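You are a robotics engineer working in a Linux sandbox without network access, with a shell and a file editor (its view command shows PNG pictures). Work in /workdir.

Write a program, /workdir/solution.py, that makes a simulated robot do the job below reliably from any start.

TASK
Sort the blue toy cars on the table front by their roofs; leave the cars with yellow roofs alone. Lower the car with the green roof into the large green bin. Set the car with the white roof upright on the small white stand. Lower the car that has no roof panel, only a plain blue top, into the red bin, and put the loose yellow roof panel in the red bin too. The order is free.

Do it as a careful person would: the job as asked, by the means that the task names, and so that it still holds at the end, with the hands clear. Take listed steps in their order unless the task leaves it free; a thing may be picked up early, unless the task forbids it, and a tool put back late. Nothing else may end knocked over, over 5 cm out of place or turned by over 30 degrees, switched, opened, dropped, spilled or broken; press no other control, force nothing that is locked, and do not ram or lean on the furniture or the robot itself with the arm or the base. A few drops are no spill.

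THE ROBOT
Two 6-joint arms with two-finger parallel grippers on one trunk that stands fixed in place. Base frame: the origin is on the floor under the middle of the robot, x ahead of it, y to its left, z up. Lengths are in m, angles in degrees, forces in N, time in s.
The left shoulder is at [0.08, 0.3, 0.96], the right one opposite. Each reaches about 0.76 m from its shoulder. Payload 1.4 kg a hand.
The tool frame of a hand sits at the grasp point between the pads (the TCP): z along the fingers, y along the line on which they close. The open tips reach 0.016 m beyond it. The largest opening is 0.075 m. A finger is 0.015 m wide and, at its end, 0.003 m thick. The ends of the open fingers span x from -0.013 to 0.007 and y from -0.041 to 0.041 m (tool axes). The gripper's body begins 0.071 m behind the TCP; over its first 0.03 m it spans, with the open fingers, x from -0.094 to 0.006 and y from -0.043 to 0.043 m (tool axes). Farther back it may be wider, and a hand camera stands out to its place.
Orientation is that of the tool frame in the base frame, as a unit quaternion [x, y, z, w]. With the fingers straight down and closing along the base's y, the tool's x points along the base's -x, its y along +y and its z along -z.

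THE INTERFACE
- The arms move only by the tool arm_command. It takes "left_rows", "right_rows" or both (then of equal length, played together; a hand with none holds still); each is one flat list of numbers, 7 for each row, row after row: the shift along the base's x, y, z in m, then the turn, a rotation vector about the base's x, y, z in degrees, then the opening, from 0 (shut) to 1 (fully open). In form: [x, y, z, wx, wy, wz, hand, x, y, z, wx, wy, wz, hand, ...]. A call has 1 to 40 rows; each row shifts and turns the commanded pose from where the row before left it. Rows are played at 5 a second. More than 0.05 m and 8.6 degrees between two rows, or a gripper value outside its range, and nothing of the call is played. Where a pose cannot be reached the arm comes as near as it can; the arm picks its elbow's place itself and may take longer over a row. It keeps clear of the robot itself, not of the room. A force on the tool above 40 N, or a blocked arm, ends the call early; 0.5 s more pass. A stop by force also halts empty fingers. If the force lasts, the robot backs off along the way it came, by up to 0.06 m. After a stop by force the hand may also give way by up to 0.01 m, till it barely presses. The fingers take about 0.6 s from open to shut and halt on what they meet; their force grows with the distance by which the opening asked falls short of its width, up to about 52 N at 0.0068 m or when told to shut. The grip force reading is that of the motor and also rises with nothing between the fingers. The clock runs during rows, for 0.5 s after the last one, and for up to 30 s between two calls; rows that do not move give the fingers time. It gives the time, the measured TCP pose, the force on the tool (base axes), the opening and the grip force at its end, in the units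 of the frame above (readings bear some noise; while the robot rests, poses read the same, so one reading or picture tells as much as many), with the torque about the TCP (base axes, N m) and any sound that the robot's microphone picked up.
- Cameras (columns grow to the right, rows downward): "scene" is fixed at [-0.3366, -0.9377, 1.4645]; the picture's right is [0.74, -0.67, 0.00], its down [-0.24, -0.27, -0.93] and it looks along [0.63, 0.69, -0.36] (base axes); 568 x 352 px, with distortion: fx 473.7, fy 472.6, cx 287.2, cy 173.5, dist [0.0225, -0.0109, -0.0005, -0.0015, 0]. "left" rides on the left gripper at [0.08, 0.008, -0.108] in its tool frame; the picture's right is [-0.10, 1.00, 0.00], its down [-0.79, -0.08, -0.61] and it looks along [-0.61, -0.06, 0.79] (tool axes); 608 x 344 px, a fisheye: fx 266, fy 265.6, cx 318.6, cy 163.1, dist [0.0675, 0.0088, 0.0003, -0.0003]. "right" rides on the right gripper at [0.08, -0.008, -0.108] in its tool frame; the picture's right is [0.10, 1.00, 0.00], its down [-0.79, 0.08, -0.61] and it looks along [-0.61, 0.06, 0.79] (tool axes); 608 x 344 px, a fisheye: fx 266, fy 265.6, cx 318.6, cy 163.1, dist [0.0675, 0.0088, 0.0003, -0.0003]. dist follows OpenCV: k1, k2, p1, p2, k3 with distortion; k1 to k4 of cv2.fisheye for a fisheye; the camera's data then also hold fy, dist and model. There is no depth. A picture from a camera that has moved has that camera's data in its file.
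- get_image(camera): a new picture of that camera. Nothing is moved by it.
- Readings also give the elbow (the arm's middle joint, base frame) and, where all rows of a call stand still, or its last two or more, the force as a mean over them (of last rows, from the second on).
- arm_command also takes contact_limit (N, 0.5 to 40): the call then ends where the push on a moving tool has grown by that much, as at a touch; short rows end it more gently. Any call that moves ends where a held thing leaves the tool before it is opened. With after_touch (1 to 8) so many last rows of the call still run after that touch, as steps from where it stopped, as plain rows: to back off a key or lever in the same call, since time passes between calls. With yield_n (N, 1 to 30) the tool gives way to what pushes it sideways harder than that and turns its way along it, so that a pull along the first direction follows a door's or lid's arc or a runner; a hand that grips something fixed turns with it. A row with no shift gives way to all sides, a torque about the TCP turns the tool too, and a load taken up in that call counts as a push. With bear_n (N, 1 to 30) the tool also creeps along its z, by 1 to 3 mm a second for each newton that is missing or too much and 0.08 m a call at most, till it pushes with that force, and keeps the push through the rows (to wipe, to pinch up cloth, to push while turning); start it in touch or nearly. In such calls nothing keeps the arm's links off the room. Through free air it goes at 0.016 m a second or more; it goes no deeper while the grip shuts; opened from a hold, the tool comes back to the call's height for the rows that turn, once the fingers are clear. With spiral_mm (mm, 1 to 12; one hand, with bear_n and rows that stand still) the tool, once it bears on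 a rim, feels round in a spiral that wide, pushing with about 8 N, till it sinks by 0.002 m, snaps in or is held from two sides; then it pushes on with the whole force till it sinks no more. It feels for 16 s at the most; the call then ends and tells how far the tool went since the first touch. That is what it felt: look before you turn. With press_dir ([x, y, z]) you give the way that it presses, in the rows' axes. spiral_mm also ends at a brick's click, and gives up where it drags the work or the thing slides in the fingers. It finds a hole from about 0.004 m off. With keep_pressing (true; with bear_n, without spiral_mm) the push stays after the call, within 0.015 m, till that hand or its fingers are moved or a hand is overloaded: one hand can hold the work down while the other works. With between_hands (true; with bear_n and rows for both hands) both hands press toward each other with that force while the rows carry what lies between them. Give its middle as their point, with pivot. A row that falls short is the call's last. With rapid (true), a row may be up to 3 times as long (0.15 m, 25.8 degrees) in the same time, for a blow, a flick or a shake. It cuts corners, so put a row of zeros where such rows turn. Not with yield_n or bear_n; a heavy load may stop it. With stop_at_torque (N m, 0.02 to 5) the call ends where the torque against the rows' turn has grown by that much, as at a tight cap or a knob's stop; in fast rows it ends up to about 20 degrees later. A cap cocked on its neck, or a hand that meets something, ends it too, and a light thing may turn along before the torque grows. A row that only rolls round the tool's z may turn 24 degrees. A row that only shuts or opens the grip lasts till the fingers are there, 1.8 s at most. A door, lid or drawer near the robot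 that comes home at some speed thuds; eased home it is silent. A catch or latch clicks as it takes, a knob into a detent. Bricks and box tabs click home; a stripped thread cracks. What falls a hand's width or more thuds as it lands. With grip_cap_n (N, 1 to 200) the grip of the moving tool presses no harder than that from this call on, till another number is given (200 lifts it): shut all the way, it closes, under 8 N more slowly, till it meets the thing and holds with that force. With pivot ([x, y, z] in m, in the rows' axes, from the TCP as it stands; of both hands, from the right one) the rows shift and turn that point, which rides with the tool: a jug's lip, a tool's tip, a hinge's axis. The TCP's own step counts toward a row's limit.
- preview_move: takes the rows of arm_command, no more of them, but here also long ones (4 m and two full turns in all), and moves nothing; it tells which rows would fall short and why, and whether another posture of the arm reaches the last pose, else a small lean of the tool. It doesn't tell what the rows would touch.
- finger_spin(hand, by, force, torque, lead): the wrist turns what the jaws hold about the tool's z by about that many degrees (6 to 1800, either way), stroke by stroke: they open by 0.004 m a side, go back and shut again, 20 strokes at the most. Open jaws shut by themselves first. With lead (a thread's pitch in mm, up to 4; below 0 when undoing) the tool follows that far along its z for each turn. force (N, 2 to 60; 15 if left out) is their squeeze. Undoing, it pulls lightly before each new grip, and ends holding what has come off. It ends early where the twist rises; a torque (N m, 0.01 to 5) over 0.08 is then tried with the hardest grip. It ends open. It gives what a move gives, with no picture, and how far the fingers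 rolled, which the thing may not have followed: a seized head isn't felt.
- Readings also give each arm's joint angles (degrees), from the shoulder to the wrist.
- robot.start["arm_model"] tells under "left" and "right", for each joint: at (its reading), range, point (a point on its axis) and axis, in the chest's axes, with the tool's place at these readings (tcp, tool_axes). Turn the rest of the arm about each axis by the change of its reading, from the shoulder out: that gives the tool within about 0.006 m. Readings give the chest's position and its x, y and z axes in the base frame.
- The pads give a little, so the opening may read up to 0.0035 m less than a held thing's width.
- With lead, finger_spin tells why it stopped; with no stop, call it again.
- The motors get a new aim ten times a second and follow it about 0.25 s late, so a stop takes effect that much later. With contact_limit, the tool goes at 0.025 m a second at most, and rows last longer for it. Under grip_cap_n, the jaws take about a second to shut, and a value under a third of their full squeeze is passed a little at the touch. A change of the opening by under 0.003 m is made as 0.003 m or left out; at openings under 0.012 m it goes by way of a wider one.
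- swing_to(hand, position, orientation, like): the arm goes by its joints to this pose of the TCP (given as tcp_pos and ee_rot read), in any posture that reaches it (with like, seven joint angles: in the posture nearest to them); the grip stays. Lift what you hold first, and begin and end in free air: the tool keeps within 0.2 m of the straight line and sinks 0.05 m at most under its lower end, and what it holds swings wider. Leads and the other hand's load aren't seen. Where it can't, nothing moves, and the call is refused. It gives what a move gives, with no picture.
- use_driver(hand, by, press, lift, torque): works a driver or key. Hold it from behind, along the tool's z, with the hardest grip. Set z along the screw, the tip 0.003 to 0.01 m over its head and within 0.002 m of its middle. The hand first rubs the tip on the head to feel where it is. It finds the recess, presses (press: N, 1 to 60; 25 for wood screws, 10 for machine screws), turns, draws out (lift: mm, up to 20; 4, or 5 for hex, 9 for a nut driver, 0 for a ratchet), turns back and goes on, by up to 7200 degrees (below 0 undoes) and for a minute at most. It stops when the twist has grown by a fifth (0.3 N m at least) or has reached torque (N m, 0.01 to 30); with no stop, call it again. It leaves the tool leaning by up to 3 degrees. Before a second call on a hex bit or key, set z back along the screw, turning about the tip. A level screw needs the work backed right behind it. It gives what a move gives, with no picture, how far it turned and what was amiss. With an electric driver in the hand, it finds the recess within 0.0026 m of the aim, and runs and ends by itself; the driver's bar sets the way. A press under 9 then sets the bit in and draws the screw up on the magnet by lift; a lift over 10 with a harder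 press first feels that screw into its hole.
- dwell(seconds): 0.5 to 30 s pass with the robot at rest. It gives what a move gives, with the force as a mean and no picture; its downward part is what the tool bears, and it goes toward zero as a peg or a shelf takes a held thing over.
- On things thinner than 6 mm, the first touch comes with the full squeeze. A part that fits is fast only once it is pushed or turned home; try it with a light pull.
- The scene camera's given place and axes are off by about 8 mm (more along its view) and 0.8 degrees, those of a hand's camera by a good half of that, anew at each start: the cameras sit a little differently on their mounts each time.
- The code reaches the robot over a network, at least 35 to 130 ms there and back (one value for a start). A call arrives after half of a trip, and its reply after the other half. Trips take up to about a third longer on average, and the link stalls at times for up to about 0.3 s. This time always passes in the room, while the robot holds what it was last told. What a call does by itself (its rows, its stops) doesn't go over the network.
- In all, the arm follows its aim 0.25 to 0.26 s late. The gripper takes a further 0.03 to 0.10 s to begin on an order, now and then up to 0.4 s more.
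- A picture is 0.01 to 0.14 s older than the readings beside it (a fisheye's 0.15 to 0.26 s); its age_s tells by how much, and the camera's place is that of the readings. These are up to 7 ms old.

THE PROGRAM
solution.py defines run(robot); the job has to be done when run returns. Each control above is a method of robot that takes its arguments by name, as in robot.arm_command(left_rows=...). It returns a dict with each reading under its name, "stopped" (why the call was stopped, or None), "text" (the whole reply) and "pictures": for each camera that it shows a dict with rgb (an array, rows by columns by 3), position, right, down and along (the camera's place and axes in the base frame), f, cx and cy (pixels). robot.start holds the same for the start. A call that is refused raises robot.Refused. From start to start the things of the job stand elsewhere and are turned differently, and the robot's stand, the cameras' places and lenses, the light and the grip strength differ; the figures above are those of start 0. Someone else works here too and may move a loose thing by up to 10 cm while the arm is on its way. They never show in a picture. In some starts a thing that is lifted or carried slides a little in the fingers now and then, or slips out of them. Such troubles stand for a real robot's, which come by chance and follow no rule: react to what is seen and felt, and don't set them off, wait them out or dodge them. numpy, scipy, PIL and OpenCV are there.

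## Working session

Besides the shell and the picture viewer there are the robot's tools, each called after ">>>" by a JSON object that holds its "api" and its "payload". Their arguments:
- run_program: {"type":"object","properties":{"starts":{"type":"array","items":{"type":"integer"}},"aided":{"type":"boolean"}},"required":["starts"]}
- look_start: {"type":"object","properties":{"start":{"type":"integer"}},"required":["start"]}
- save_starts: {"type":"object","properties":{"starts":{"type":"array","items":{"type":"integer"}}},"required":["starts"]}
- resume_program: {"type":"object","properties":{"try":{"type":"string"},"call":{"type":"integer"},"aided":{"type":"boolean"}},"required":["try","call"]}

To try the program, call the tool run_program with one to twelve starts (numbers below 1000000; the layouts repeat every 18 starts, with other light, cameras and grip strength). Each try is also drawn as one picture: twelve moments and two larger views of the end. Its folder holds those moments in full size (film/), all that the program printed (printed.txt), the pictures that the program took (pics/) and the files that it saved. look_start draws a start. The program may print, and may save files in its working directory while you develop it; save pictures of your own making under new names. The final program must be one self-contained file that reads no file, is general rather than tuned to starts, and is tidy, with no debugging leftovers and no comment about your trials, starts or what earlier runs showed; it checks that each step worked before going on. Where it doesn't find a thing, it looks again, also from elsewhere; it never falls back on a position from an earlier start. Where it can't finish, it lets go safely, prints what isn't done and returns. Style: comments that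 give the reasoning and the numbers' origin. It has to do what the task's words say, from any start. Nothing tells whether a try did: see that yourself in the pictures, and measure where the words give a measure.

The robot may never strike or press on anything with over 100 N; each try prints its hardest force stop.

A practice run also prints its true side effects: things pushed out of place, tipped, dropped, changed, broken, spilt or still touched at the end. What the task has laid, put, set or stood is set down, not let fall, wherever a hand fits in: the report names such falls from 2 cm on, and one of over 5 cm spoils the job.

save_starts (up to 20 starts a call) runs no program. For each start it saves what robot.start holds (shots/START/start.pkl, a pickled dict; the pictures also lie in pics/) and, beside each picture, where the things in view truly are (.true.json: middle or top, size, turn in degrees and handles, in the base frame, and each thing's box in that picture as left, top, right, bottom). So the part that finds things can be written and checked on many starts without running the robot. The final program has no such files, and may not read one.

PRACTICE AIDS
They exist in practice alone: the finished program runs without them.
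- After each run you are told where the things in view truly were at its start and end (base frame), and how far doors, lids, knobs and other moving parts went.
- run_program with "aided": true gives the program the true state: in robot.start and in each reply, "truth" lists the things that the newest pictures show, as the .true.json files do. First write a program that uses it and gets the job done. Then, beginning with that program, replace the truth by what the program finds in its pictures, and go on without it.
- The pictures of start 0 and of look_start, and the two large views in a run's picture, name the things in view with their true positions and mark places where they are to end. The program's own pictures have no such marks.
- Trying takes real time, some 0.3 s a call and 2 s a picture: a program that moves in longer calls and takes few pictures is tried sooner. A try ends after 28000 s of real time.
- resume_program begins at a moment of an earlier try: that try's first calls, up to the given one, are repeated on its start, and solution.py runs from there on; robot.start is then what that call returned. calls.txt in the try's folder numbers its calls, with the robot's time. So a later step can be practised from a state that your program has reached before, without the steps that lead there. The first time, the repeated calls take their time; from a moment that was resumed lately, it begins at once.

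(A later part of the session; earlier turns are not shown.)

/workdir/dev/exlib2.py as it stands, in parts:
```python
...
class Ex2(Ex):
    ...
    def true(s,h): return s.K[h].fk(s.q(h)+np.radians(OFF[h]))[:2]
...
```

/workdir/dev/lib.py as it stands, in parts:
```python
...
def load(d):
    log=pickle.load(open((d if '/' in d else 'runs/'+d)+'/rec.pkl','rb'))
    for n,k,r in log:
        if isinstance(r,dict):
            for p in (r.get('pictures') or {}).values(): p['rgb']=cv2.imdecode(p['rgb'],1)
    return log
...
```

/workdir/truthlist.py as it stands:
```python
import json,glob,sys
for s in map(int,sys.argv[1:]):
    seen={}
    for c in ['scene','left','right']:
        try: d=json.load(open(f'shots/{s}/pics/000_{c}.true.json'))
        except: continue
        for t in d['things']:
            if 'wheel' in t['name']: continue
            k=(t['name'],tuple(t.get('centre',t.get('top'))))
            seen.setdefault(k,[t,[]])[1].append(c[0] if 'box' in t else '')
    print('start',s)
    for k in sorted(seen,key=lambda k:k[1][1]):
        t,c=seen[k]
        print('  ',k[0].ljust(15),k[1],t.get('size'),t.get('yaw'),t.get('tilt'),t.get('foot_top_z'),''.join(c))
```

```bash
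cd /workdir; cat src/50_world.py; cat dev/lib.py dev/rec.py dev/truth.py dev/tsurvey.py dev/e6.py
```

```text
# ---------------------------------------------------------------- where things are

def sigmas(x, y, z, tilt, turn):
    """Standard deviations of a pose in its own axes, from mm and degrees."""
    return np.array([x * MM, y * MM, z * MM, tilt * DEG, tilt * DEG, turn * DEG])


CAMERA_MOUNT = sigmas(2.5, 2.5, 6, 0.3, 0.3)  # the task gives about half of 8 mm and 0.8 degrees
WOBBLE = sigmas(1.5, 1.5, 1.5, 0.35, 0.35)  # what steady joint offsets leave unexplained
NUDGED = sigmas(3, 3, 0, 0, 2)  # allowed for in every look, so that a small shift is noticed
SHIFTED = sigmas(50, 50, 0, 0, 15)  # someone may move a thing by 10 cm
UNKNOWN = sigmas(50, 50, 0, 0, 60)
HALF_TURN = upright(0, 0, 0, np.pi)


class Thing:
    def __init__(self, name, shape, seated):
        self.name, self.shape = name, shape
        self.seated = seated  # how surely it lies level on its ground
        self.base = None  # its pose, in the base frame or its holder's tool frame; None: not known
        self.holder = None
        self.slot = None  # where the filter keeps the correction of that pose


class World:
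    """One Kalman filter over the poses of the things and the errors of both arms.

    The fingertips and cameras lie several degrees from where they are read. Each arm therefore has
    six joint offsets, an error of its camera's mount (seen from its own fingers), and a small wobble
    that changes with the posture. Every picture corrects these along with the things in it."""

    def __init__(self, robot):
        self.robot = robot
        self.chance = np.random.default_rng(0)
        self.arms = [Arm(robot, hand) for hand in HANDS]
        self.state, self.spread = np.zeros(0), np.zeros((0, 0))
        for arm in self.arms:
            arm.offsets, arm.mount_error, arm.wobble = (
                self.new_slot(sigma) for sigma in (np.full(6, 2.5 * DEG), CAMERA_MOUNT, WOBBLE))
            arm.wobble_at = arm.q
            # The offsets turn the fingertips by degrees, but shift them by millimetres only.
            for ahead in (0.3, 0.55):
                goal = leaning(ahead, arm.points[0, 1], BENCH + 0.1, 0, 25 * DEG)
                q = minimise(lambda q: gap(goal, arm.tool(q)) * LEVER / MM, [arm.home], 15)[0][0]
                fit = Fit(goal, np.eye(6) * (LEVER == 1) / (10 * MM), np.zeros(6), 1, 0)
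                self.state, self.spread, _ = self.weighed(lambda state: self.tool(arm, q, state), fit)
        # A car may stand with a wheel on the loose panel, so it is less surely level than the rest.
        level, wheeled = sigmas(0, 0, 0.5, 0.2, 0), sigmas(0, 0, 1.5, 1.8, 0)
        self.green_bin = Thing('the green bin', bin_shape(GREEN), level)
        self.red_bin = Thing('the red bin', bin_shape(RED), level)
        self.green_car = Thing('the car with the green roof', car_shape(GREEN), wheeled)
        self.white_car = Thing('the car with the white roof', car_shape(WHITE), wheeled)
        self.plain_car = Thing('the car with no roof panel', car_shape(BLUE), wheeled)
        self.panel = Thing('the loose yellow roof panel', Shape([(YELLOW, roof_panel(0, 0))], YELLOW), level)
        self.stand = Thing('the white stand', stand_shape(), level)
        self.things = [self.green_bin, self.red_bin, self.green_car, self.white_car, self.plain_car,
                       self.panel, self.stand]
        for thing in self.things:
            thing.slot = self.new_slot(UNKNOWN)

    def new_slot(self, sigma):
        self.state, self.spread = np.pad(self.state, (0, 6)), np.pad(self.spread, (0, 6))
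        self.spread[-6:, -6:] = np.diag(sigma ** 2)
        return slice(len(self.state) - 6, len(self.state))

    def known(self):
        return [thing for thing in self.things if thing.base is not None]

    def tool(self, arm, q=None, state=None):
        """The true pose of the tool at these joint readings."""
        q, state = arm.q if q is None else q, self.state if state is None else state
        return arm.tool(q + state[..., arm.offsets]) @ pose_of(state[..., arm.wobble])

    def camera(self, arm, state=None):
        state = self.state if state is None else state
        return self.tool(arm, None, state) @ arm.mount @ pose_of(state[..., arm.mount_error])

    def pose(self, thing, state=None):
        state = self.state if state is None else state
        pose = thing.base @ pose_of(state[..., thing.slot])
        return self.tool(thing.holder, None, state) @ pose if thing.holder else pose

    def put(self, thing, base, sigma, holder=None):
        """Starts the estimate of the thing anew."""
        thing.base, thing.holder = base, holder
        self.state[thing.slot] = self.spread[thing.slot] = self.spread[:, thing.slot] = 0
        self.spread[thing.slot, thing.slot] = np.diag(sigma ** 2)

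    def slope(self, pose_at, pose, state):
        """The step from the pose to pose_at(state), and how it changes with the state."""
        steps = step_of(inverse(pose) @ pose_at(state + 1e-6 * np.eye(len(state) + 1, len(state), -1)))
        return steps[0], (steps[1:] - steps[0]).T / 1e-6

    def doubt(self, pose_at):
        """The covariance of pose_at(state), in its own axes."""
        slope = self.slope(pose_at, pose_at(self.state), self.state)[1]
        return slope @ self.spread @ slope.T

    def weighed(self, pose_at, fit):
        """The iterated Kalman update by one fit: new state, new covariance, and the chi-square."""
        state = self.state
        for _ in range(3):
            step, slope = self.slope(pose_at, fit.pose, state)
            rows = fit.rows @ slope
            news = fit.values - fit.rows @ step + rows @ (state - self.state)
            weight = np.linalg.inv(rows @ self.spread @ rows.T + np.eye(len(rows)))
            gain = self.spread @ rows.T @ weight
            state = self.state + gain @ news
        spread = self.spread - gain @ rows @ self.spread
        return state, (spread + spread.T) / 2, news @ weight @ news

    def in_view(self, arm, but=None):
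        """All that is known to be around, in the frame of that arm's camera."""
        scene = [(thing.shape, self.pose(thing)) for thing in self.known() if thing is not but]
        for other in self.arms:
            tool = self.tool(other)
            scene += [(other.fingers, tool), (HAND_BODY, tool)]
        back = inverse(self.camera(arm))
        return [(shape, back @ pose) for shape, pose in scene]

    def seen_by(self, arm, thing):
        return lambda state: inverse(self.camera(arm, state)) @ self.pose(thing, state)

    def look(self, arm):
        """Takes a picture with that hand and learns from it. Returns the things that it confirms."""
        picture = Picture(self.robot.get_image(camera=arm.hand)['pictures'][arm.hand])
        for each in self.arms:
            each.fingers = fingers_shape(max(each.width, 0.2 * MM))
            keep = np.exp(-np.abs(each.q - each.wobble_at).max() / (30 * DEG))
            self.state[each.wobble] *= keep
            self.spread[each.wobble] *= keep
            self.spread[:, each.wobble] *= keep
            self.spread[each.wobble, each.wobble] += np.diag(WOBBLE ** 2) * (1.01 - keep ** 2)
            each.wobble_at = each.q
        self.check_mount(arm, picture)
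        back = inverse(self.camera(arm))
        nearest = sorted(self.known(), key=lambda thing: norm((back @ self.pose(thing))[:3, 3]) / thing.shape.radius)
        seen = [thing for thing in nearest if self.track(arm, picture, thing)]
        seen += [thing for thing in nearest if thing not in seen and self.track(arm, picture, thing, far=True)]
        seen += self.discover(arm, picture)
        self.last_picture = picture
        return seen

    def check_mount(self, arm, picture):
        if any(thing.holder is arm for thing in self.things):
            return  # a held thing hides the fingertips, and the pads give

        def fingers_at(state):
            return inverse(arm.mount @ pose_of(state[..., arm.mount_error]))
        pose = fingers_at(self.state)
        fit = picture.fit(arm.fingers, pose, self.doubt(fingers_at), [(HAND_BODY, pose)], self.chance)
        if fit and fit.agreement > 0.75:
            self.state, self.spread, _ = self.weighed(fingers_at, fit)

    def track(self, arm, picture, thing, far=False):
        """Confirms a known thing near where it is expected or, with far, follows it to where it went."""
        pose_at, others = self.seen_by(arm, thing), self.in_view(arm, thing)
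        pose, doubt = pose_at(self.state), self.doubt(pose_at)
        if norm(pose[:3, 3]) > 0.7 or far and (thing.holder or thing is self.stand):
            return False
        if far:
            pose = picture.locate(thing.shape, pose, doubt + np.diag(SHIFTED ** 2), others, self.chance)
            if pose is None:
                return False
        allowance = np.diag((NUDGED * (1 + far)) ** 2)
        fit = picture.fit(thing.shape, pose, doubt + allowance, others, self.chance)
        if not self.convincing(picture, thing, fit, others, strict=far):
            return False
        state, spread, surprise = self.weighed(pose_at, fit)
        if surprise < 22:  # chi-square with six degrees of freedom: 1 in 1000
            self.state, self.spread = state, spread
            return True
        return self.convincing(picture, thing, fit, others, strict=True) and self.adopt(arm, thing, fit)

    def convincing(self, picture, thing, fit, others, strict):
        if fit is None or fit.agreement < (0.72 if strict else 0.62):
            return False
        if strict and fit.points < (22 if thing is self.panel else 45):
            return False
        if thing is self.stand:
            return True
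        body, roof = picture.paint_shares(thing.shape, fit.pose, others)
        if thing.shape.colour == BLUE and (roof < 0.5 or strict and np.isnan(roof)):
            return False
        return body > 0.6

    def adopt(self, arm, thing, fit):
        """Takes the thing to be where the fit shows it, if it could rest there."""
        before = thing.base, thing.holder, self.state.copy(), self.spread.copy()
        pose = self.camera(arm) @ fit.pose
        if thing.holder:
            self.put(thing, inverse(self.tool(thing.holder)) @ pose, sigmas(10, 10, 10, 10, 10), thing.holder)
        else:
            self.put(thing, upright(*pose[:2, 3], self.ground(thing, pose), heading_of(pose)), thing.seated + UNKNOWN)
        state, spread, surprise = self.weighed(self.seen_by(arm, thing), fit)
        if surprise < 22:
            self.state, self.spread = state, spread
        else:
            thing.base, thing.holder, self.state, self.spread = before
        return surprise < 22

    def ground(self, thing, pose):
        return BENCH

    def discover(self, arm, picture):
        """Tries the things that are still missing on the patches of colour that nothing known explains."""
        found, stray = [], {}
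        for colour in (GREEN, RED, BLUE, YELLOW):
            stray[colour] = self.unexplained(arm, picture, colour)
            left = cv2.morphologyEx(stray[colour], cv2.MORPH_OPEN, np.ones((3, 3)))
            for _ in range(6):
                missing = [t for t in self.things if t.base is None and t.shape.colour == colour]
                count, labels, stats, middles = cv2.connectedComponentsWithStats(left)
                if not missing or count < 2:
                    break
                number = 1 + stats[1:, 4].argmax()
                patch = (labels == number).astype(np.uint8)
                left[patch > 0] = 0
                if colour == YELLOW:  # a roof on one of the other cars has their blue around it
                    rim = cv2.dilate(patch, np.ones((9, 9))) > patch
                    if stray[BLUE][rim].mean() > 0.12:
                        continue
                thing = self.identify(arm, picture, missing, middles[number], stats[number, 4])
                if thing:
                    found.append(thing)
                    stray[colour] = self.unexplained(arm, picture, colour)
                    left |= patch & cv2.morphologyEx(stray[colour], cv2.MORPH_OPEN, np.ones((7, 7)))
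        return found

    def unexplained(self, arm, picture, colour):
        mask = (picture.paint == colour).astype(np.uint8)
        rows, columns = np.nonzero(mask[::2, ::2])
        which = picture.first_hits(self.in_view(arm), picture.rays(np.stack([columns, rows], 1) * 2))[1]
        explained = np.zeros_like(mask)
        explained[rows[which >= 0] * 2, columns[which >= 0] * 2] = 1
        return mask & ~cv2.dilate(explained, np.ones((5, 5)))

    def identify(self, arm, picture, missing, pixel, area):
        shape, camera = missing[0].shape, self.camera(arm)
        ray = camera[:3, :3] @ picture.rays(pixel)
        distance = (BENCH + shape.middle[2] - camera[2, 3]) / min(ray[2], -1e-3)
        # The patch, in squares of the shape's radius; a whole thing covers about 1 to 2 of them.
        size = area * (distance / picture.focal[0] / shape.radius) ** 2
        if distance > 0.7 or not 0.2 < size < 5:
            return None
        guess = upright(*(camera[:3, 3] + distance * ray)[:2], BENCH, 0)
        others, wide = self.in_view(arm), UNKNOWN * np.where(LEVER == 1, shape.radius / 0.15, 1)
        doubt = self.doubt(lambda state: inverse(self.camera(arm, state)) @ guess)
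        rough = picture.locate(shape, inverse(camera) @ guess, doubt + np.diag(wide ** 2), others, self.chance)
        if rough is None:
            return None
        guess, fits = camera @ rough, []
        doubt = self.doubt(lambda state: inverse(self.camera(arm, state)) @ guess)
        for thing in missing:
            for turn in (0, np.pi / 2) if thing is self.panel else (0, np.pi):
                flip = upright(0, 0, 0, turn)
                axes = np.kron(np.eye(2), flip[:3, :3])
                spread = axes.T @ doubt @ axes + np.diag((thing.seated + 2.5 * NUDGED) ** 2)
                fit = picture.fit(thing.shape, rough @ flip, spread, others, self.chance)
                if self.convincing(picture, thing, fit, others, strict=True):
                    fits.append((fit, thing))
        fit, thing = max(fits, key=lambda pair: pair[0].agreement, default=(None, None))
        return thing if fit and self.adopt(arm, thing, fit) else None
import sys,pickle,glob,types,os
sys.path.insert(0,'/workdir/dev')
def source(upto='99'):
    return ''.join(open(f).read() for f in sorted(glob.glob('/workdir/src/*.py')) if os.path.basename(f)[:2]<=upto)
open('/tmp/sol_%d.py'%os.getpid(),'w').write(source())
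exec(compile(source(),'/tmp/sol_%d.py'%os.getpid(),'exec'))
np.set_printoptions(precision=2,suppress=True,linewidth=190)
def load(d):
    log=pickle.load(open((d if '/' in d else 'runs/'+d)+'/rec.pkl','rb'))
    for n,k,r in log:
        if isinstance(r,dict):
            for p in (r.get('pictures') or {}).values(): p['rgb']=cv2.imdecode(p['rgb'],1)
    return log
class Refused(Exception): pass
def fake(start): return types.SimpleNamespace(start=start,Refused=Refused)


# ---- development only: records every call and reply
import pickle as _pickle, traceback as _tb, time as _time
np.set_printoptions(precision=3, suppress=True, linewidth=170)
class _Rec:
    def __init__(s, robot):
        s._r = robot; s.Refused = robot.Refused; s.start = robot.start; s.log = [('start', {}, s._pack(robot.start))]
    def _pack(s, r):
        r = dict(r)
        if r.get('pictures'):
            r['pictures'] = {c: {**p, 'rgb': cv2.imencode('.png', p['rgb'])[1]} for c, p in r['pictures'].items()}
        return r
    def __getattr__(s, name):
        f = getattr(s._r, name)
        def call(**k):
            try: r = f(**k)
            except s.Refused as e:
                s.log.append((name, k, ('refused', str(e)))); raise
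            s.log.append((name, k, s._pack(r))); return r
        return call
_run = run
def run(robot):
    rec = _Rec(robot)
    try: _run(rec)
    except Exception: _tb.print_exc()
    _pickle.dump(rec.log, open('rec.pkl', 'wb'))
from lib import *
def true_things(T,w,ref=None):
    "match truth entries to my things by kind and nearness; returns name->pose (x,y,z foot,heading)"
    out={}
    for t in T or []:
        if t['name'] in('good parts bin','reject bin'): out[w.green_bin if t['name'][0]=='g' else w.red_bin]=[t]
        if t['name']=='car stand': out[w.stand]=[t]
        if t['name']=='toy car':
            for c in(w.green_car,w.white_car,w.plain_car): out.setdefault(c,[]).append(t)
        if t['name']=='car roof': out.setdefault(w.panel,[]).append(t)
    return out
SHORT=lambda w:{w.green_bin:'gbin',w.red_bin:'rbin',w.green_car:'green',w.white_car:'white',w.plain_car:'plain',w.panel:'panel',w.stand:'stand'}
def errors(w,T,only=None):
    tt=true_things(T,w); s=''
    for th in w.known():
        if th not in tt or only and th not in only: continue
        P=w.pose(th); zc={BLUE:0.0345,YELLOW:0.0035,NONE:0.038}.get(th.shape.colour,0.0625); c=moved(P,np.array([[0,0,zc]]))[0]
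        t=min(tt[th],key=lambda t:norm(np.array(t.get('centre',t.get('top')))-c)); e=(c-t.get('centre',t.get('top')))/MM
        m=180 if th in(w.stand,w.panel) else 360
        dy=(heading_of(P)/DEG-(t['yaw']-90)+m/2)%m-m/2
        s+=' %s[%.0f %.0f %.0f %.0fd]'%(SHORT(w)[th],*e,dy)
    return s
import sys; sys.path.insert(0,'dev')
from truth import *
import time
def survey(d,verbose=False):
    log=load(d); rb=fake(log[0][2]); w=World(rb); T=list(log[0][2]['truth']); t0=time.time(); w.shots=[]
    for n,k,r in log[1:]:
        if n=='arm_command':
            for a in w.arms: a.read(r)
        else:
            T=r['truth']+T; rb.get_image=lambda camera:r; a=w.arms[HANDS.index(k['camera'])]
            seen=w.look(a); w.shots.append((w.last_picture,r['pictures'][a.hand]['rgb'],w.camera(a),w.in_view(a)))
            if verbose: print(a.hand[0],errors(w,r['truth']+T,seen) if seen else '')
    print(d,'%.0fs'%(time.time()-t0),errors(w,T),'\n    ',*[w.state[a.offsets]/DEG for a in w.arms]); return w
if __name__=='__main__':
    for d in sys.argv[2:]: survey(d,sys.argv[1]=='v')


def run(robot):
    arms={h:Arm(robot,h) for h in HANDS}
    def ik(a,T,w=np.ones(6),q=None):
        f=lambda q:np.concatenate([gap(T,a.tool(q))*LEVER*w/MM,np.maximum(a.limits[0]+np.array([3,3,12,3,3,3])*DEG-q,0)*500,np.maximum(q-a.limits[1]+3*DEG,0)*500],-1)
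        return minimise(f,[a.q if q is None else q],25)[0][0]
    for a in arms.values():
        T=a.reading.copy(); path=[a.q]
        while T[2,3]<1.03:
            T[2,3]+=0.02; path.append(ik(a,T,np.array([1,1,1,.1,.1,.1]),path[-1]))
        a.follow(path)
    out=[]
    for h,s in(('left',1),('right',-1)):
        a=arms[h]
        for r,z,head,lean in [(0.24,1.13,20,27),(0.26,1.14,-15,30),(0.36,1.12,-45,33),(0.50,1.07,-28,48)]:
            head*=s*DEG
            q=ik(a,leaning(0.06+r*np.cos(head),s*0.3+r*np.sin(head),z,head,lean*DEG)); a.follow([q]); e=[]
            for k in range(6):
                e.append(norm(gap(a.tool(q),a.reading)[:3])/MM); a.settle(tries=1)
            robot.get_image(camera=h); out.append(np.round(e,1))
        a.follow([ik(a,leaning(0.3,s*0.3,1.13,0,30*DEG))])
    print(*out)
```

View /workdir/start0/pics/000_scene.png

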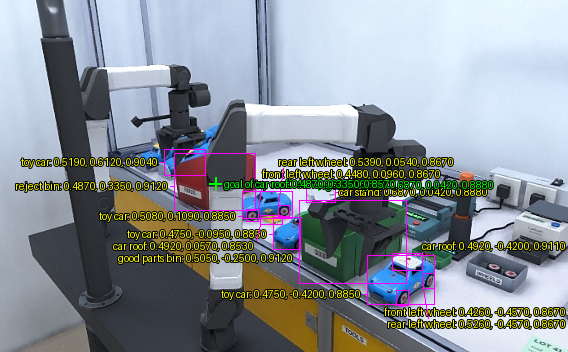

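```bash
cd /workdir; cat dev/recm.py dev/ovl.py; ls runs; cat runs/011_start0/calls.txt | head -70 | cut -c1-140 | grep -n image; python dev/truthlist.py 0
```

```text
import sys; sys.path.insert(0,'dev')
from lib import *
# recm.py cols scale run:idx,idx ...
cols=int(sys.argv[1]); sc=float(sys.argv[2]); ims=[]
for a in sys.argv[3:]:
    d,idx=a.split(':'); P=[(k['camera'],r['pictures'][k['camera']]['rgb']) for n,k,r in load(d) if n=='get_image']
    for i in (range(len(P)) if idx=='' else map(int,idx.split(','))):
        c=cv2.resize(P[i][1][...,::-1],(int(608*sc),int(344*sc)),interpolation=cv2.INTER_CUBIC if sc>1 else cv2.INTER_AREA); cv2.putText(c,'%s %d %s'%(d,i,P[i][0][0]),(5,18),0,0.55,(0,0,255),2); ims.append(c)
while len(ims)%cols: ims.append(ims[0]*0)
cv2.imwrite('v/a.png',np.vstack([np.hstack(ims[i:i+cols]) for i in range(0,len(ims),cols)]))
from lib import *
COL=np.array([(255,255,255),(255,128,0),(0,255,0),(0,0,255),(0,255,255),(255,255,255),(0,0,0)])
def draw(pic,raw,items,scale=3,crop=None,others=[]):
    im=cv2.resize(raw[...,::-1],None,fx=scale,fy=scale,interpolation=cv2.INTER_CUBIC); allp=[]
    for i,(sh,pose) in enumerate(items):
        pts,al,pa=pic.outline(sh,pose,[o for j,o in enumerate(items) if j!=i]+others,2.5)
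        if not len(pts): continue
        px,ac=pic.edge_pixels(pose,pts,al); allp.append(px)
        sg,ex=pic.edge_signs(px,ac,pa,4); ok=((sg>0.2)&(np.abs(ex)<2.0)).any(1)
        for p,o,q in zip(px,ok,pa): cv2.circle(im,tuple(np.round(((p+0.5)*scale-0.5)*4).astype(int)),5,((0,255,0) if q.any() else (255,255,0)) if o else (255,0,255),-1,cv2.LINE_AA,2)
    if crop is not None and allp:
        p=allp[0]; c=((p.min(0)+p.max(0))/2*scale).astype(int); im=np.pad(im,((crop[1],crop[1]),(crop[0],crop[0]),(0,0)))
        im=im[c[1]+crop[1]//2:c[1]+crop[1]//2+crop[1],c[0]+crop[0]//2:c[0]+crop[0]//2+crop[0]]
    return im
def sheet(ims,cols,out='v/a.png'):
    ims=list(ims)
    while len(ims)%cols: ims.append(ims[0]*0)
    cv2.imwrite(out,np.vstack([np.hstack(ims[i:i+cols]) for i in range(0,len(ims),cols)]))
003_start1
004_start3
005_start3
006_start3
007_start3
008_start3
009_start1
009_start8
010_start0
011_start0
011_start14
011_start6
6:6 5.9 s get_image
10:10 10.2 s get_image
16:16 16.5 s get_image
20:20 20.9 s get_image
25:25 28.6 s get_image
31:31 34.8 s get_image
34:34 38.3 s get_image
40:40 44.6 s get_image
python3.13: can't open file '/workdir/dev/truthlist.py': [Errno 2] No such file or directory
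```

```bash
cd /workdir; python truthlist.py 0; python dev/recm.py 3 1 011_start0:2,3,6,7 011_start14:2,3,7 009_start1:3,7 011_start6:3,7 009_start8:3
```

```text
start 0
   toy car         (0.475, -0.42, 0.885) [0.084, 0.164, 0.054] -90.0 0 [0.857, 0.912] slr
   car roof        (0.492, -0.42, 0.911) [0.057, 0.045, 0.007] -90.0 0 [0.908, 0.915] sr
   good parts bin  (0.505, -0.25, 0.912) [0.15, 0.235, 0.125] -90.0 0 [0.85, 0.975] slr
   toy car         (0.475, -0.095, 0.885) [0.084, 0.164, 0.054] -90.0 0 [0.857, 0.912] slr
   car stand       (0.687, 0.042, 0.888) [0.09, 0.12] -35.0 None None sr
   car roof        (0.492, 0.057, 0.853) [0.057, 0.045, 0.007] -91.0 0 [0.85, 0.857] slr
   toy car         (0.508, 0.109, 0.885) [0.084, 0.164, 0.054] -114.0 0 [0.857, 0.912] slr
   reject bin      (0.487, 0.335, 0.912) [0.15, 0.235, 0.125] -81.0 0 [0.85, 0.975] slr
   car roof        (0.532, 0.611, 0.933) [0.057, 0.045, 0.007] -90.0 9 [0.926, 0.94] l
   toy car         (0.519, 0.612, 0.904) [0.084, 0.164, 0.054] -90.0 9 [0.864, 0.944] sl
```

View /workdir/v/a.png

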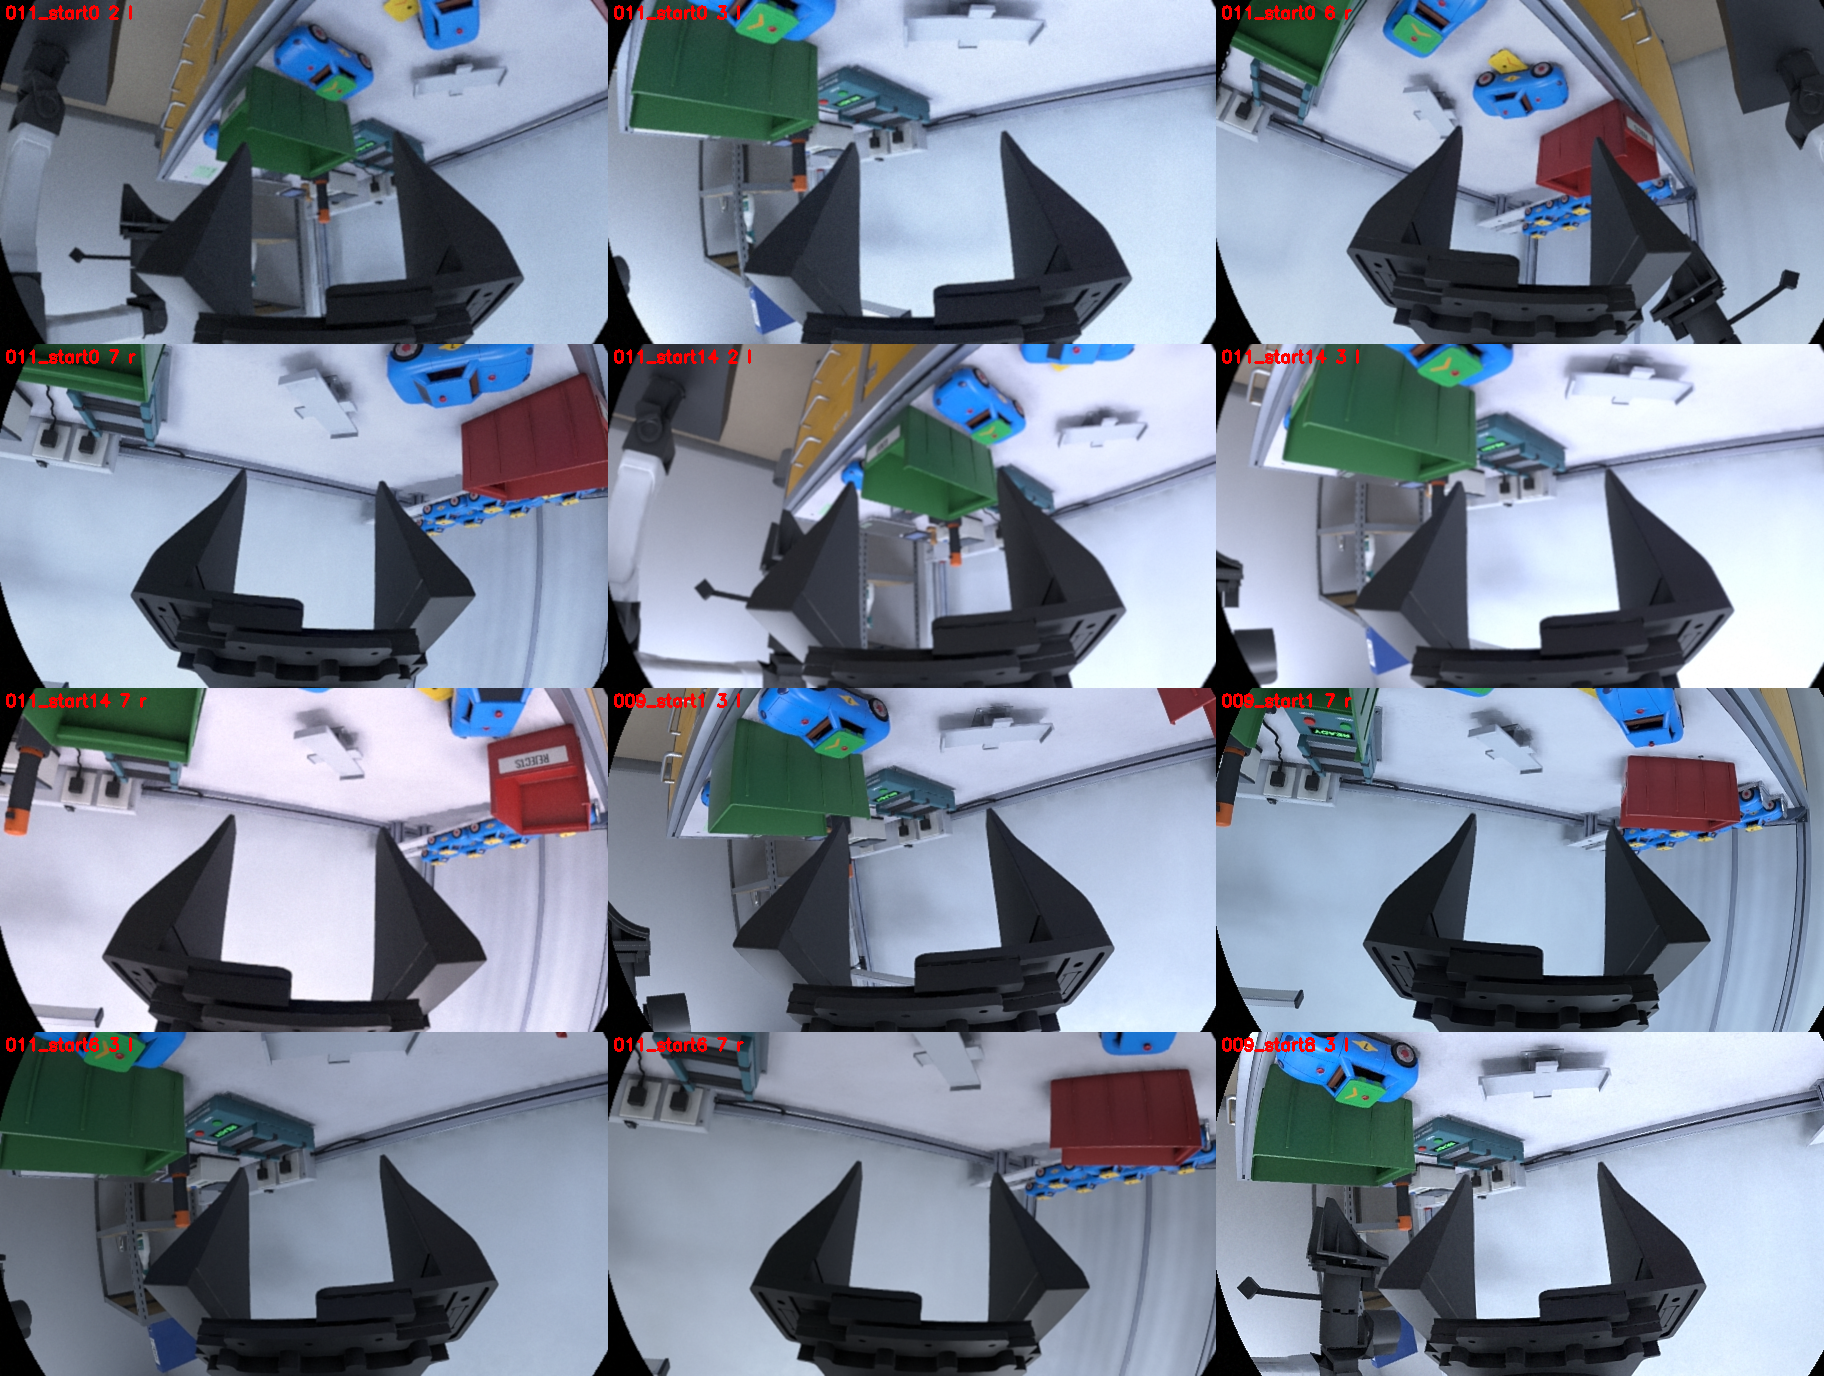

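```bash
cd /workdir; ls shots; cat truthlist.py; python truthlist.py $(seq 0 17) 2>/dev/null | grep -v "9 \[" | cut -c1-75 | awk '/^start/{printf "\n%s:",$2;next}{printf " |%s",$0}' | sed 's/  */ /g; s/\[[^]]*\]//g' | cut -c1-420
```

```text
0
1
10
12
13
14
15
16
17
18
19
2
20
26
3
32
4
47
5
6
7
8
9
import json,glob,sys
for s in map(int,sys.argv[1:]):
    seen={}
    for c in ['scene','left','right']:
        try: d=json.load(open(f'shots/{s}/pics/000_{c}.true.json'))
        except: continue
        for t in d['things']:
            if 'wheel' in t['name']: continue
            k=(t['name'],tuple(t.get('centre',t.get('top'))))
            seen.setdefault(k,[t,[]])[1].append(c[0] if 'box' in t else '')
    print('start',s)
    for k in sorted(seen,key=lambda k:k[1][1]):
        t,c=seen[k]
        print('  ',k[0].ljust(15),k[1],t.get('size'),t.get('yaw'),t.get('tilt'),t.get('foot_top_z'),''.join(c))

0: | toy car (0.475, -0.42, 0.885)  -90.0 0  -90.0 0  -90.0 0  -90.0 0  -35.0 None None sr | car roof (0.492, 0.057, 0.853)  -91.0 0  -114.0 0  -81.0 0 [0.85
1: | toy car (0.575, -0.42, 0.885)  -90.0 0  -90.0 0  90.0 0  -90.0 0  -90.0 0  -35.0 None None slr | car roof (0.588, 0.06, 0.853)  -90.0 0  -24.0 4  -24.0 4  -24.0 4  44.0 0 [0.85,
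2: | toy car (0.475, -0.42, 0.885)  -90.0 0  -90.0 0  -90.0 0  -90.0 0  -35.0 None None sr | car roof (0.488, 0.06, 0.853)  -88.0 0  -82.0 0  15.0 0 [0.85,
3: | toy car (0.475, -0.42, 0.885)  -90.0 0  -90.0 0  -90.0 0  -90.0 0  -35.0 None None slr | car roof (0.488, 0.06, 0.853)  -90.0 0  -43.0 0  -150.0 0 [0.8
4: | toy car (0.475, -0.42, 0.885)  -90.0 0  -90.0 0  -90.0 0  -90.0 0  -35.0 None None slr | car roof (0.488, 0.06, 0.853)  -90.0 0  5.0 0  1.0 0 [0.85, 
5: | toy car (0.475, -0.42, 0.885)  -90.0 0  -90.0 0  -90.0 0  -90.0 0  -35.0 None None sr | car roof (0.491, 0.057, 0.853)  -92.0 0  67.0 0  -170.0 0 [0.8
6: | toy car (0.425, -0.42, 0.885)  -90.0 0  -90.0 0  -90.0 0  -90.0 0  -35.0 None None slr | car roof (0.437, 0.06, 0.853)  -90.0 0  -25.0 4  69.0 0 [0.85,
7: | toy car (0.475, -0.37, 0.885)  -90.0 0  -90.0 0  -90.0 0  -90.0 0  -35.0 None None sl | car roof (0.487, 0.108, 0.853)  -88.0 0  116.0 0  116.0 0  116.0 0  -97.0 0 [0.85
8: | toy car (0.475, -0.47, 0.885)  -90.0 0  -90.0 0  -92.0 0  -90.0 0  -90.0 0  -90.0 0  -35.0 None None sl | car roof (0.488, 0.01, 0.853)  -90.0 0  -92.0 0  -13.0 0 [0.85
9: | toy car (0.425, -0.42, 0.885)  -90.0 0  -90.0 0  -130.0 0  -92.0 0  -55.0 0  10.0 0  85.0 0  -90.0 0  -35.0 None None sl | car roof (0.438, 0.06, 0.853)  -90.0 0  81.0 0  163.0 0 [0.85, 
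10: | toy car (0.475, -0.42, 0.885)  -90.0 0  -90.0 0  -90.0 0  -90.0 0  -35.0 None None sr | car roof (0.486, 0.058, 0.853)  -90.0 0  54.0 0  -69.0 0 [0.85
11:
12: | toy car (0.475, -0.42, 0.885)  -90.0 0  -90.0 0  -90.0 0  -89.0 0  -90.0 0  -90.0 0  -35.0 None None slr | car roof (0.488, 0.06, 0.853)  -89.0 0  32.0 4  32.0 4  -93.0 0 [0.85
13: | toy car (0.475, -0.47, 0.885)  -90.0 0  -90.0 0  -90.0 0  -90.0 0  -90.0 0  -90.0 0  -90.0 0  -35.0 None None sl | car roof (0.488, 0.01, 0.853)  -90.0 0  -65.0 0  110.0 0 [0.85
14: | toy car (0.525, -0.37, 0.885)  -90.0 0  -90.0 0  -90.0 0  -90.0 0  -35.0 None None slr | car roof (0.538, 0.11, 0.853)  -91.0 0  141.0 0  141.0 0  -7.0 0 [0.85,
15: | toy car (0.475, -0.42, 0.885)  -90.0 0  -90.0 0  -90.0 0  -90.0 0  -90.0 0  -35.0 None None slr | car roof (0.488, 0.06, 0.853)  -90.0 0  -100.0 0  -100.0 0  -100.0 0  108.0 0 [0.85
16: | toy car (0.475, -0.37, 0.885)  -90.0 0  -90.0 0  -90.0 0  -90.0 0  -90.0 0  -35.0 None None sl | car roof (0.488, 0.11, 0.853)  -90.0 0  60.0 0  60.0 0  78.0 0 [0.85,
17: | toy car (0.475, -0.37, 0.885)  -90.0 0  -90.0 0  -90.0 0  -90.0 0  -90.0 0  -35.0 None None sl | car roof (0.488, 0.11, 0.853)  -90.0 0  -99.0 0  -99.0 0  -24.0 0 [0.85
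```

```bash
cd /workdir; cat > dev/layouts.py <<'EOF'
import json,numpy as np
def layout(s):
    T={}
    for c in ['scene','left','right']:
        for t in json.load(open(f'/workdir/shots/{s}/pics/000_{c}.true.json'))['things']:
            T[(t['name'],tuple(t.get('centre',t.get('top'))))]=t
    L={}
    cars=sorted([(k[1],t) for k,t in T.items() if k[0]=='toy car' and not t.get('tilt',0)>6],key=lambda a:a[0][1])
    for (n,c),t in T.items():
        e=(c[0],c[1],t.get('yaw',0)-90)
        if n=='good parts bin': L['green_bin']=e
        if n=='reject bin': L['red_bin']=e
        if n=='car stand': L['stand']=e
        if n=='car roof' and c[2]<0.87: L['panel']=e
    for n,(c,t) in zip(['white_car','green_car','plain_car'],cars): L[n]=(c[0],c[1],t['yaw']-90)
    return L
STARTS=[0,1,2,3,4,5,6,7,8,9,10,47,12,13,14,15,16,17]
if __name__=='__main__':
    for s in STARTS:
        L=layout(s); print(s,len(L),*['%s(%.3f %.3f %.0f)'%(k[:7],*L[k]) for k in('plain_car','red_bin','green_bin','stand') if k in L])
EOF
python dev/layouts.py
```

```text
0 7 plain_c(0.508 0.109 -204) red_bin(0.487 0.335 -171) green_b(0.505 -0.250 -180) stand(0.687 0.042 -125)
1 7 plain_c(0.561 0.118 -114) red_bin(0.682 0.392 -46) green_b(0.604 -0.255 0) stand(0.787 0.042 -125)
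2 7 plain_c(0.490 0.113 -172) red_bin(0.498 0.354 -75) green_b(0.505 -0.250 -180) stand(0.687 0.042 -125)
3 7 plain_c(0.470 0.161 -133) red_bin(0.512 0.415 -240) green_b(0.505 -0.250 -180) stand(0.687 0.042 -125)
4 7 plain_c(0.481 0.142 -85) red_bin(0.474 0.431 -89) green_b(0.505 -0.250 -180) stand(0.687 0.042 -125)
5 7 plain_c(0.530 0.109 -23) red_bin(0.543 0.399 -260) green_b(0.505 -0.250 -180) stand(0.687 0.042 -125)
6 7 plain_c(0.415 0.104 -115) red_bin(0.529 0.346 -21) green_b(0.455 -0.250 -180) stand(0.637 0.042 -125)
7 7 plain_c(0.414 0.157 26) red_bin(0.527 0.476 -187) green_b(0.505 -0.200 -180) stand(0.687 0.092 -125)
8 7 plain_c(0.483 0.137 -182) red_bin(0.472 0.352 -103) green_b(0.506 -0.297 -180) stand(0.687 -0.008 -125)
9 7 plain_c(0.441 0.133 -9) red_bin(0.482 0.400 73) green_b(0.490 -0.243 -5) stand(0.637 0.042 -125)
10 7 plain_c(0.479 0.158 -36) red_bin(0.593 0.416 -159) green_b(0.505 -0.250 -180) stand(0.687 0.042 -125)
47 7 plain_c(0.422 0.150 37) red_bin(0.480 0.334 -179) green_b(0.468 -0.247 -10) stand(0.637 0.042 -125)
12 7 plain_c(0.498 0.143 -58) red_bin(0.507 0.371 -183) green_b(0.551 -0.239 -179) stand(0.687 0.042 -125)
13 7 plain_c(0.468 0.162 -155) red_bin(0.505 0.394 20) green_b(0.505 -0.300 -180) stand(0.687 -0.008 -125)
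14 7 plain_c(0.496 0.145 51) red_bin(0.518 0.412 -97) green_b(0.555 -0.200 -180) stand(0.737 0.092 -125)
15 7 plain_c(0.479 0.155 -190) red_bin(0.587 0.433 18) green_b(0.539 -0.265 -180) stand(0.687 0.042 -125)
16 7 plain_c(0.507 0.210 -30) red_bin(0.488 0.446 -12) green_b(0.505 -0.200 -180) stand(0.687 0.092 -125)
17 7 plain_c(0.488 0.174 -189) red_bin(0.537 0.418 -114) green_b(0.505 -0.200 -180) stand(0.687 0.092 -125)
```

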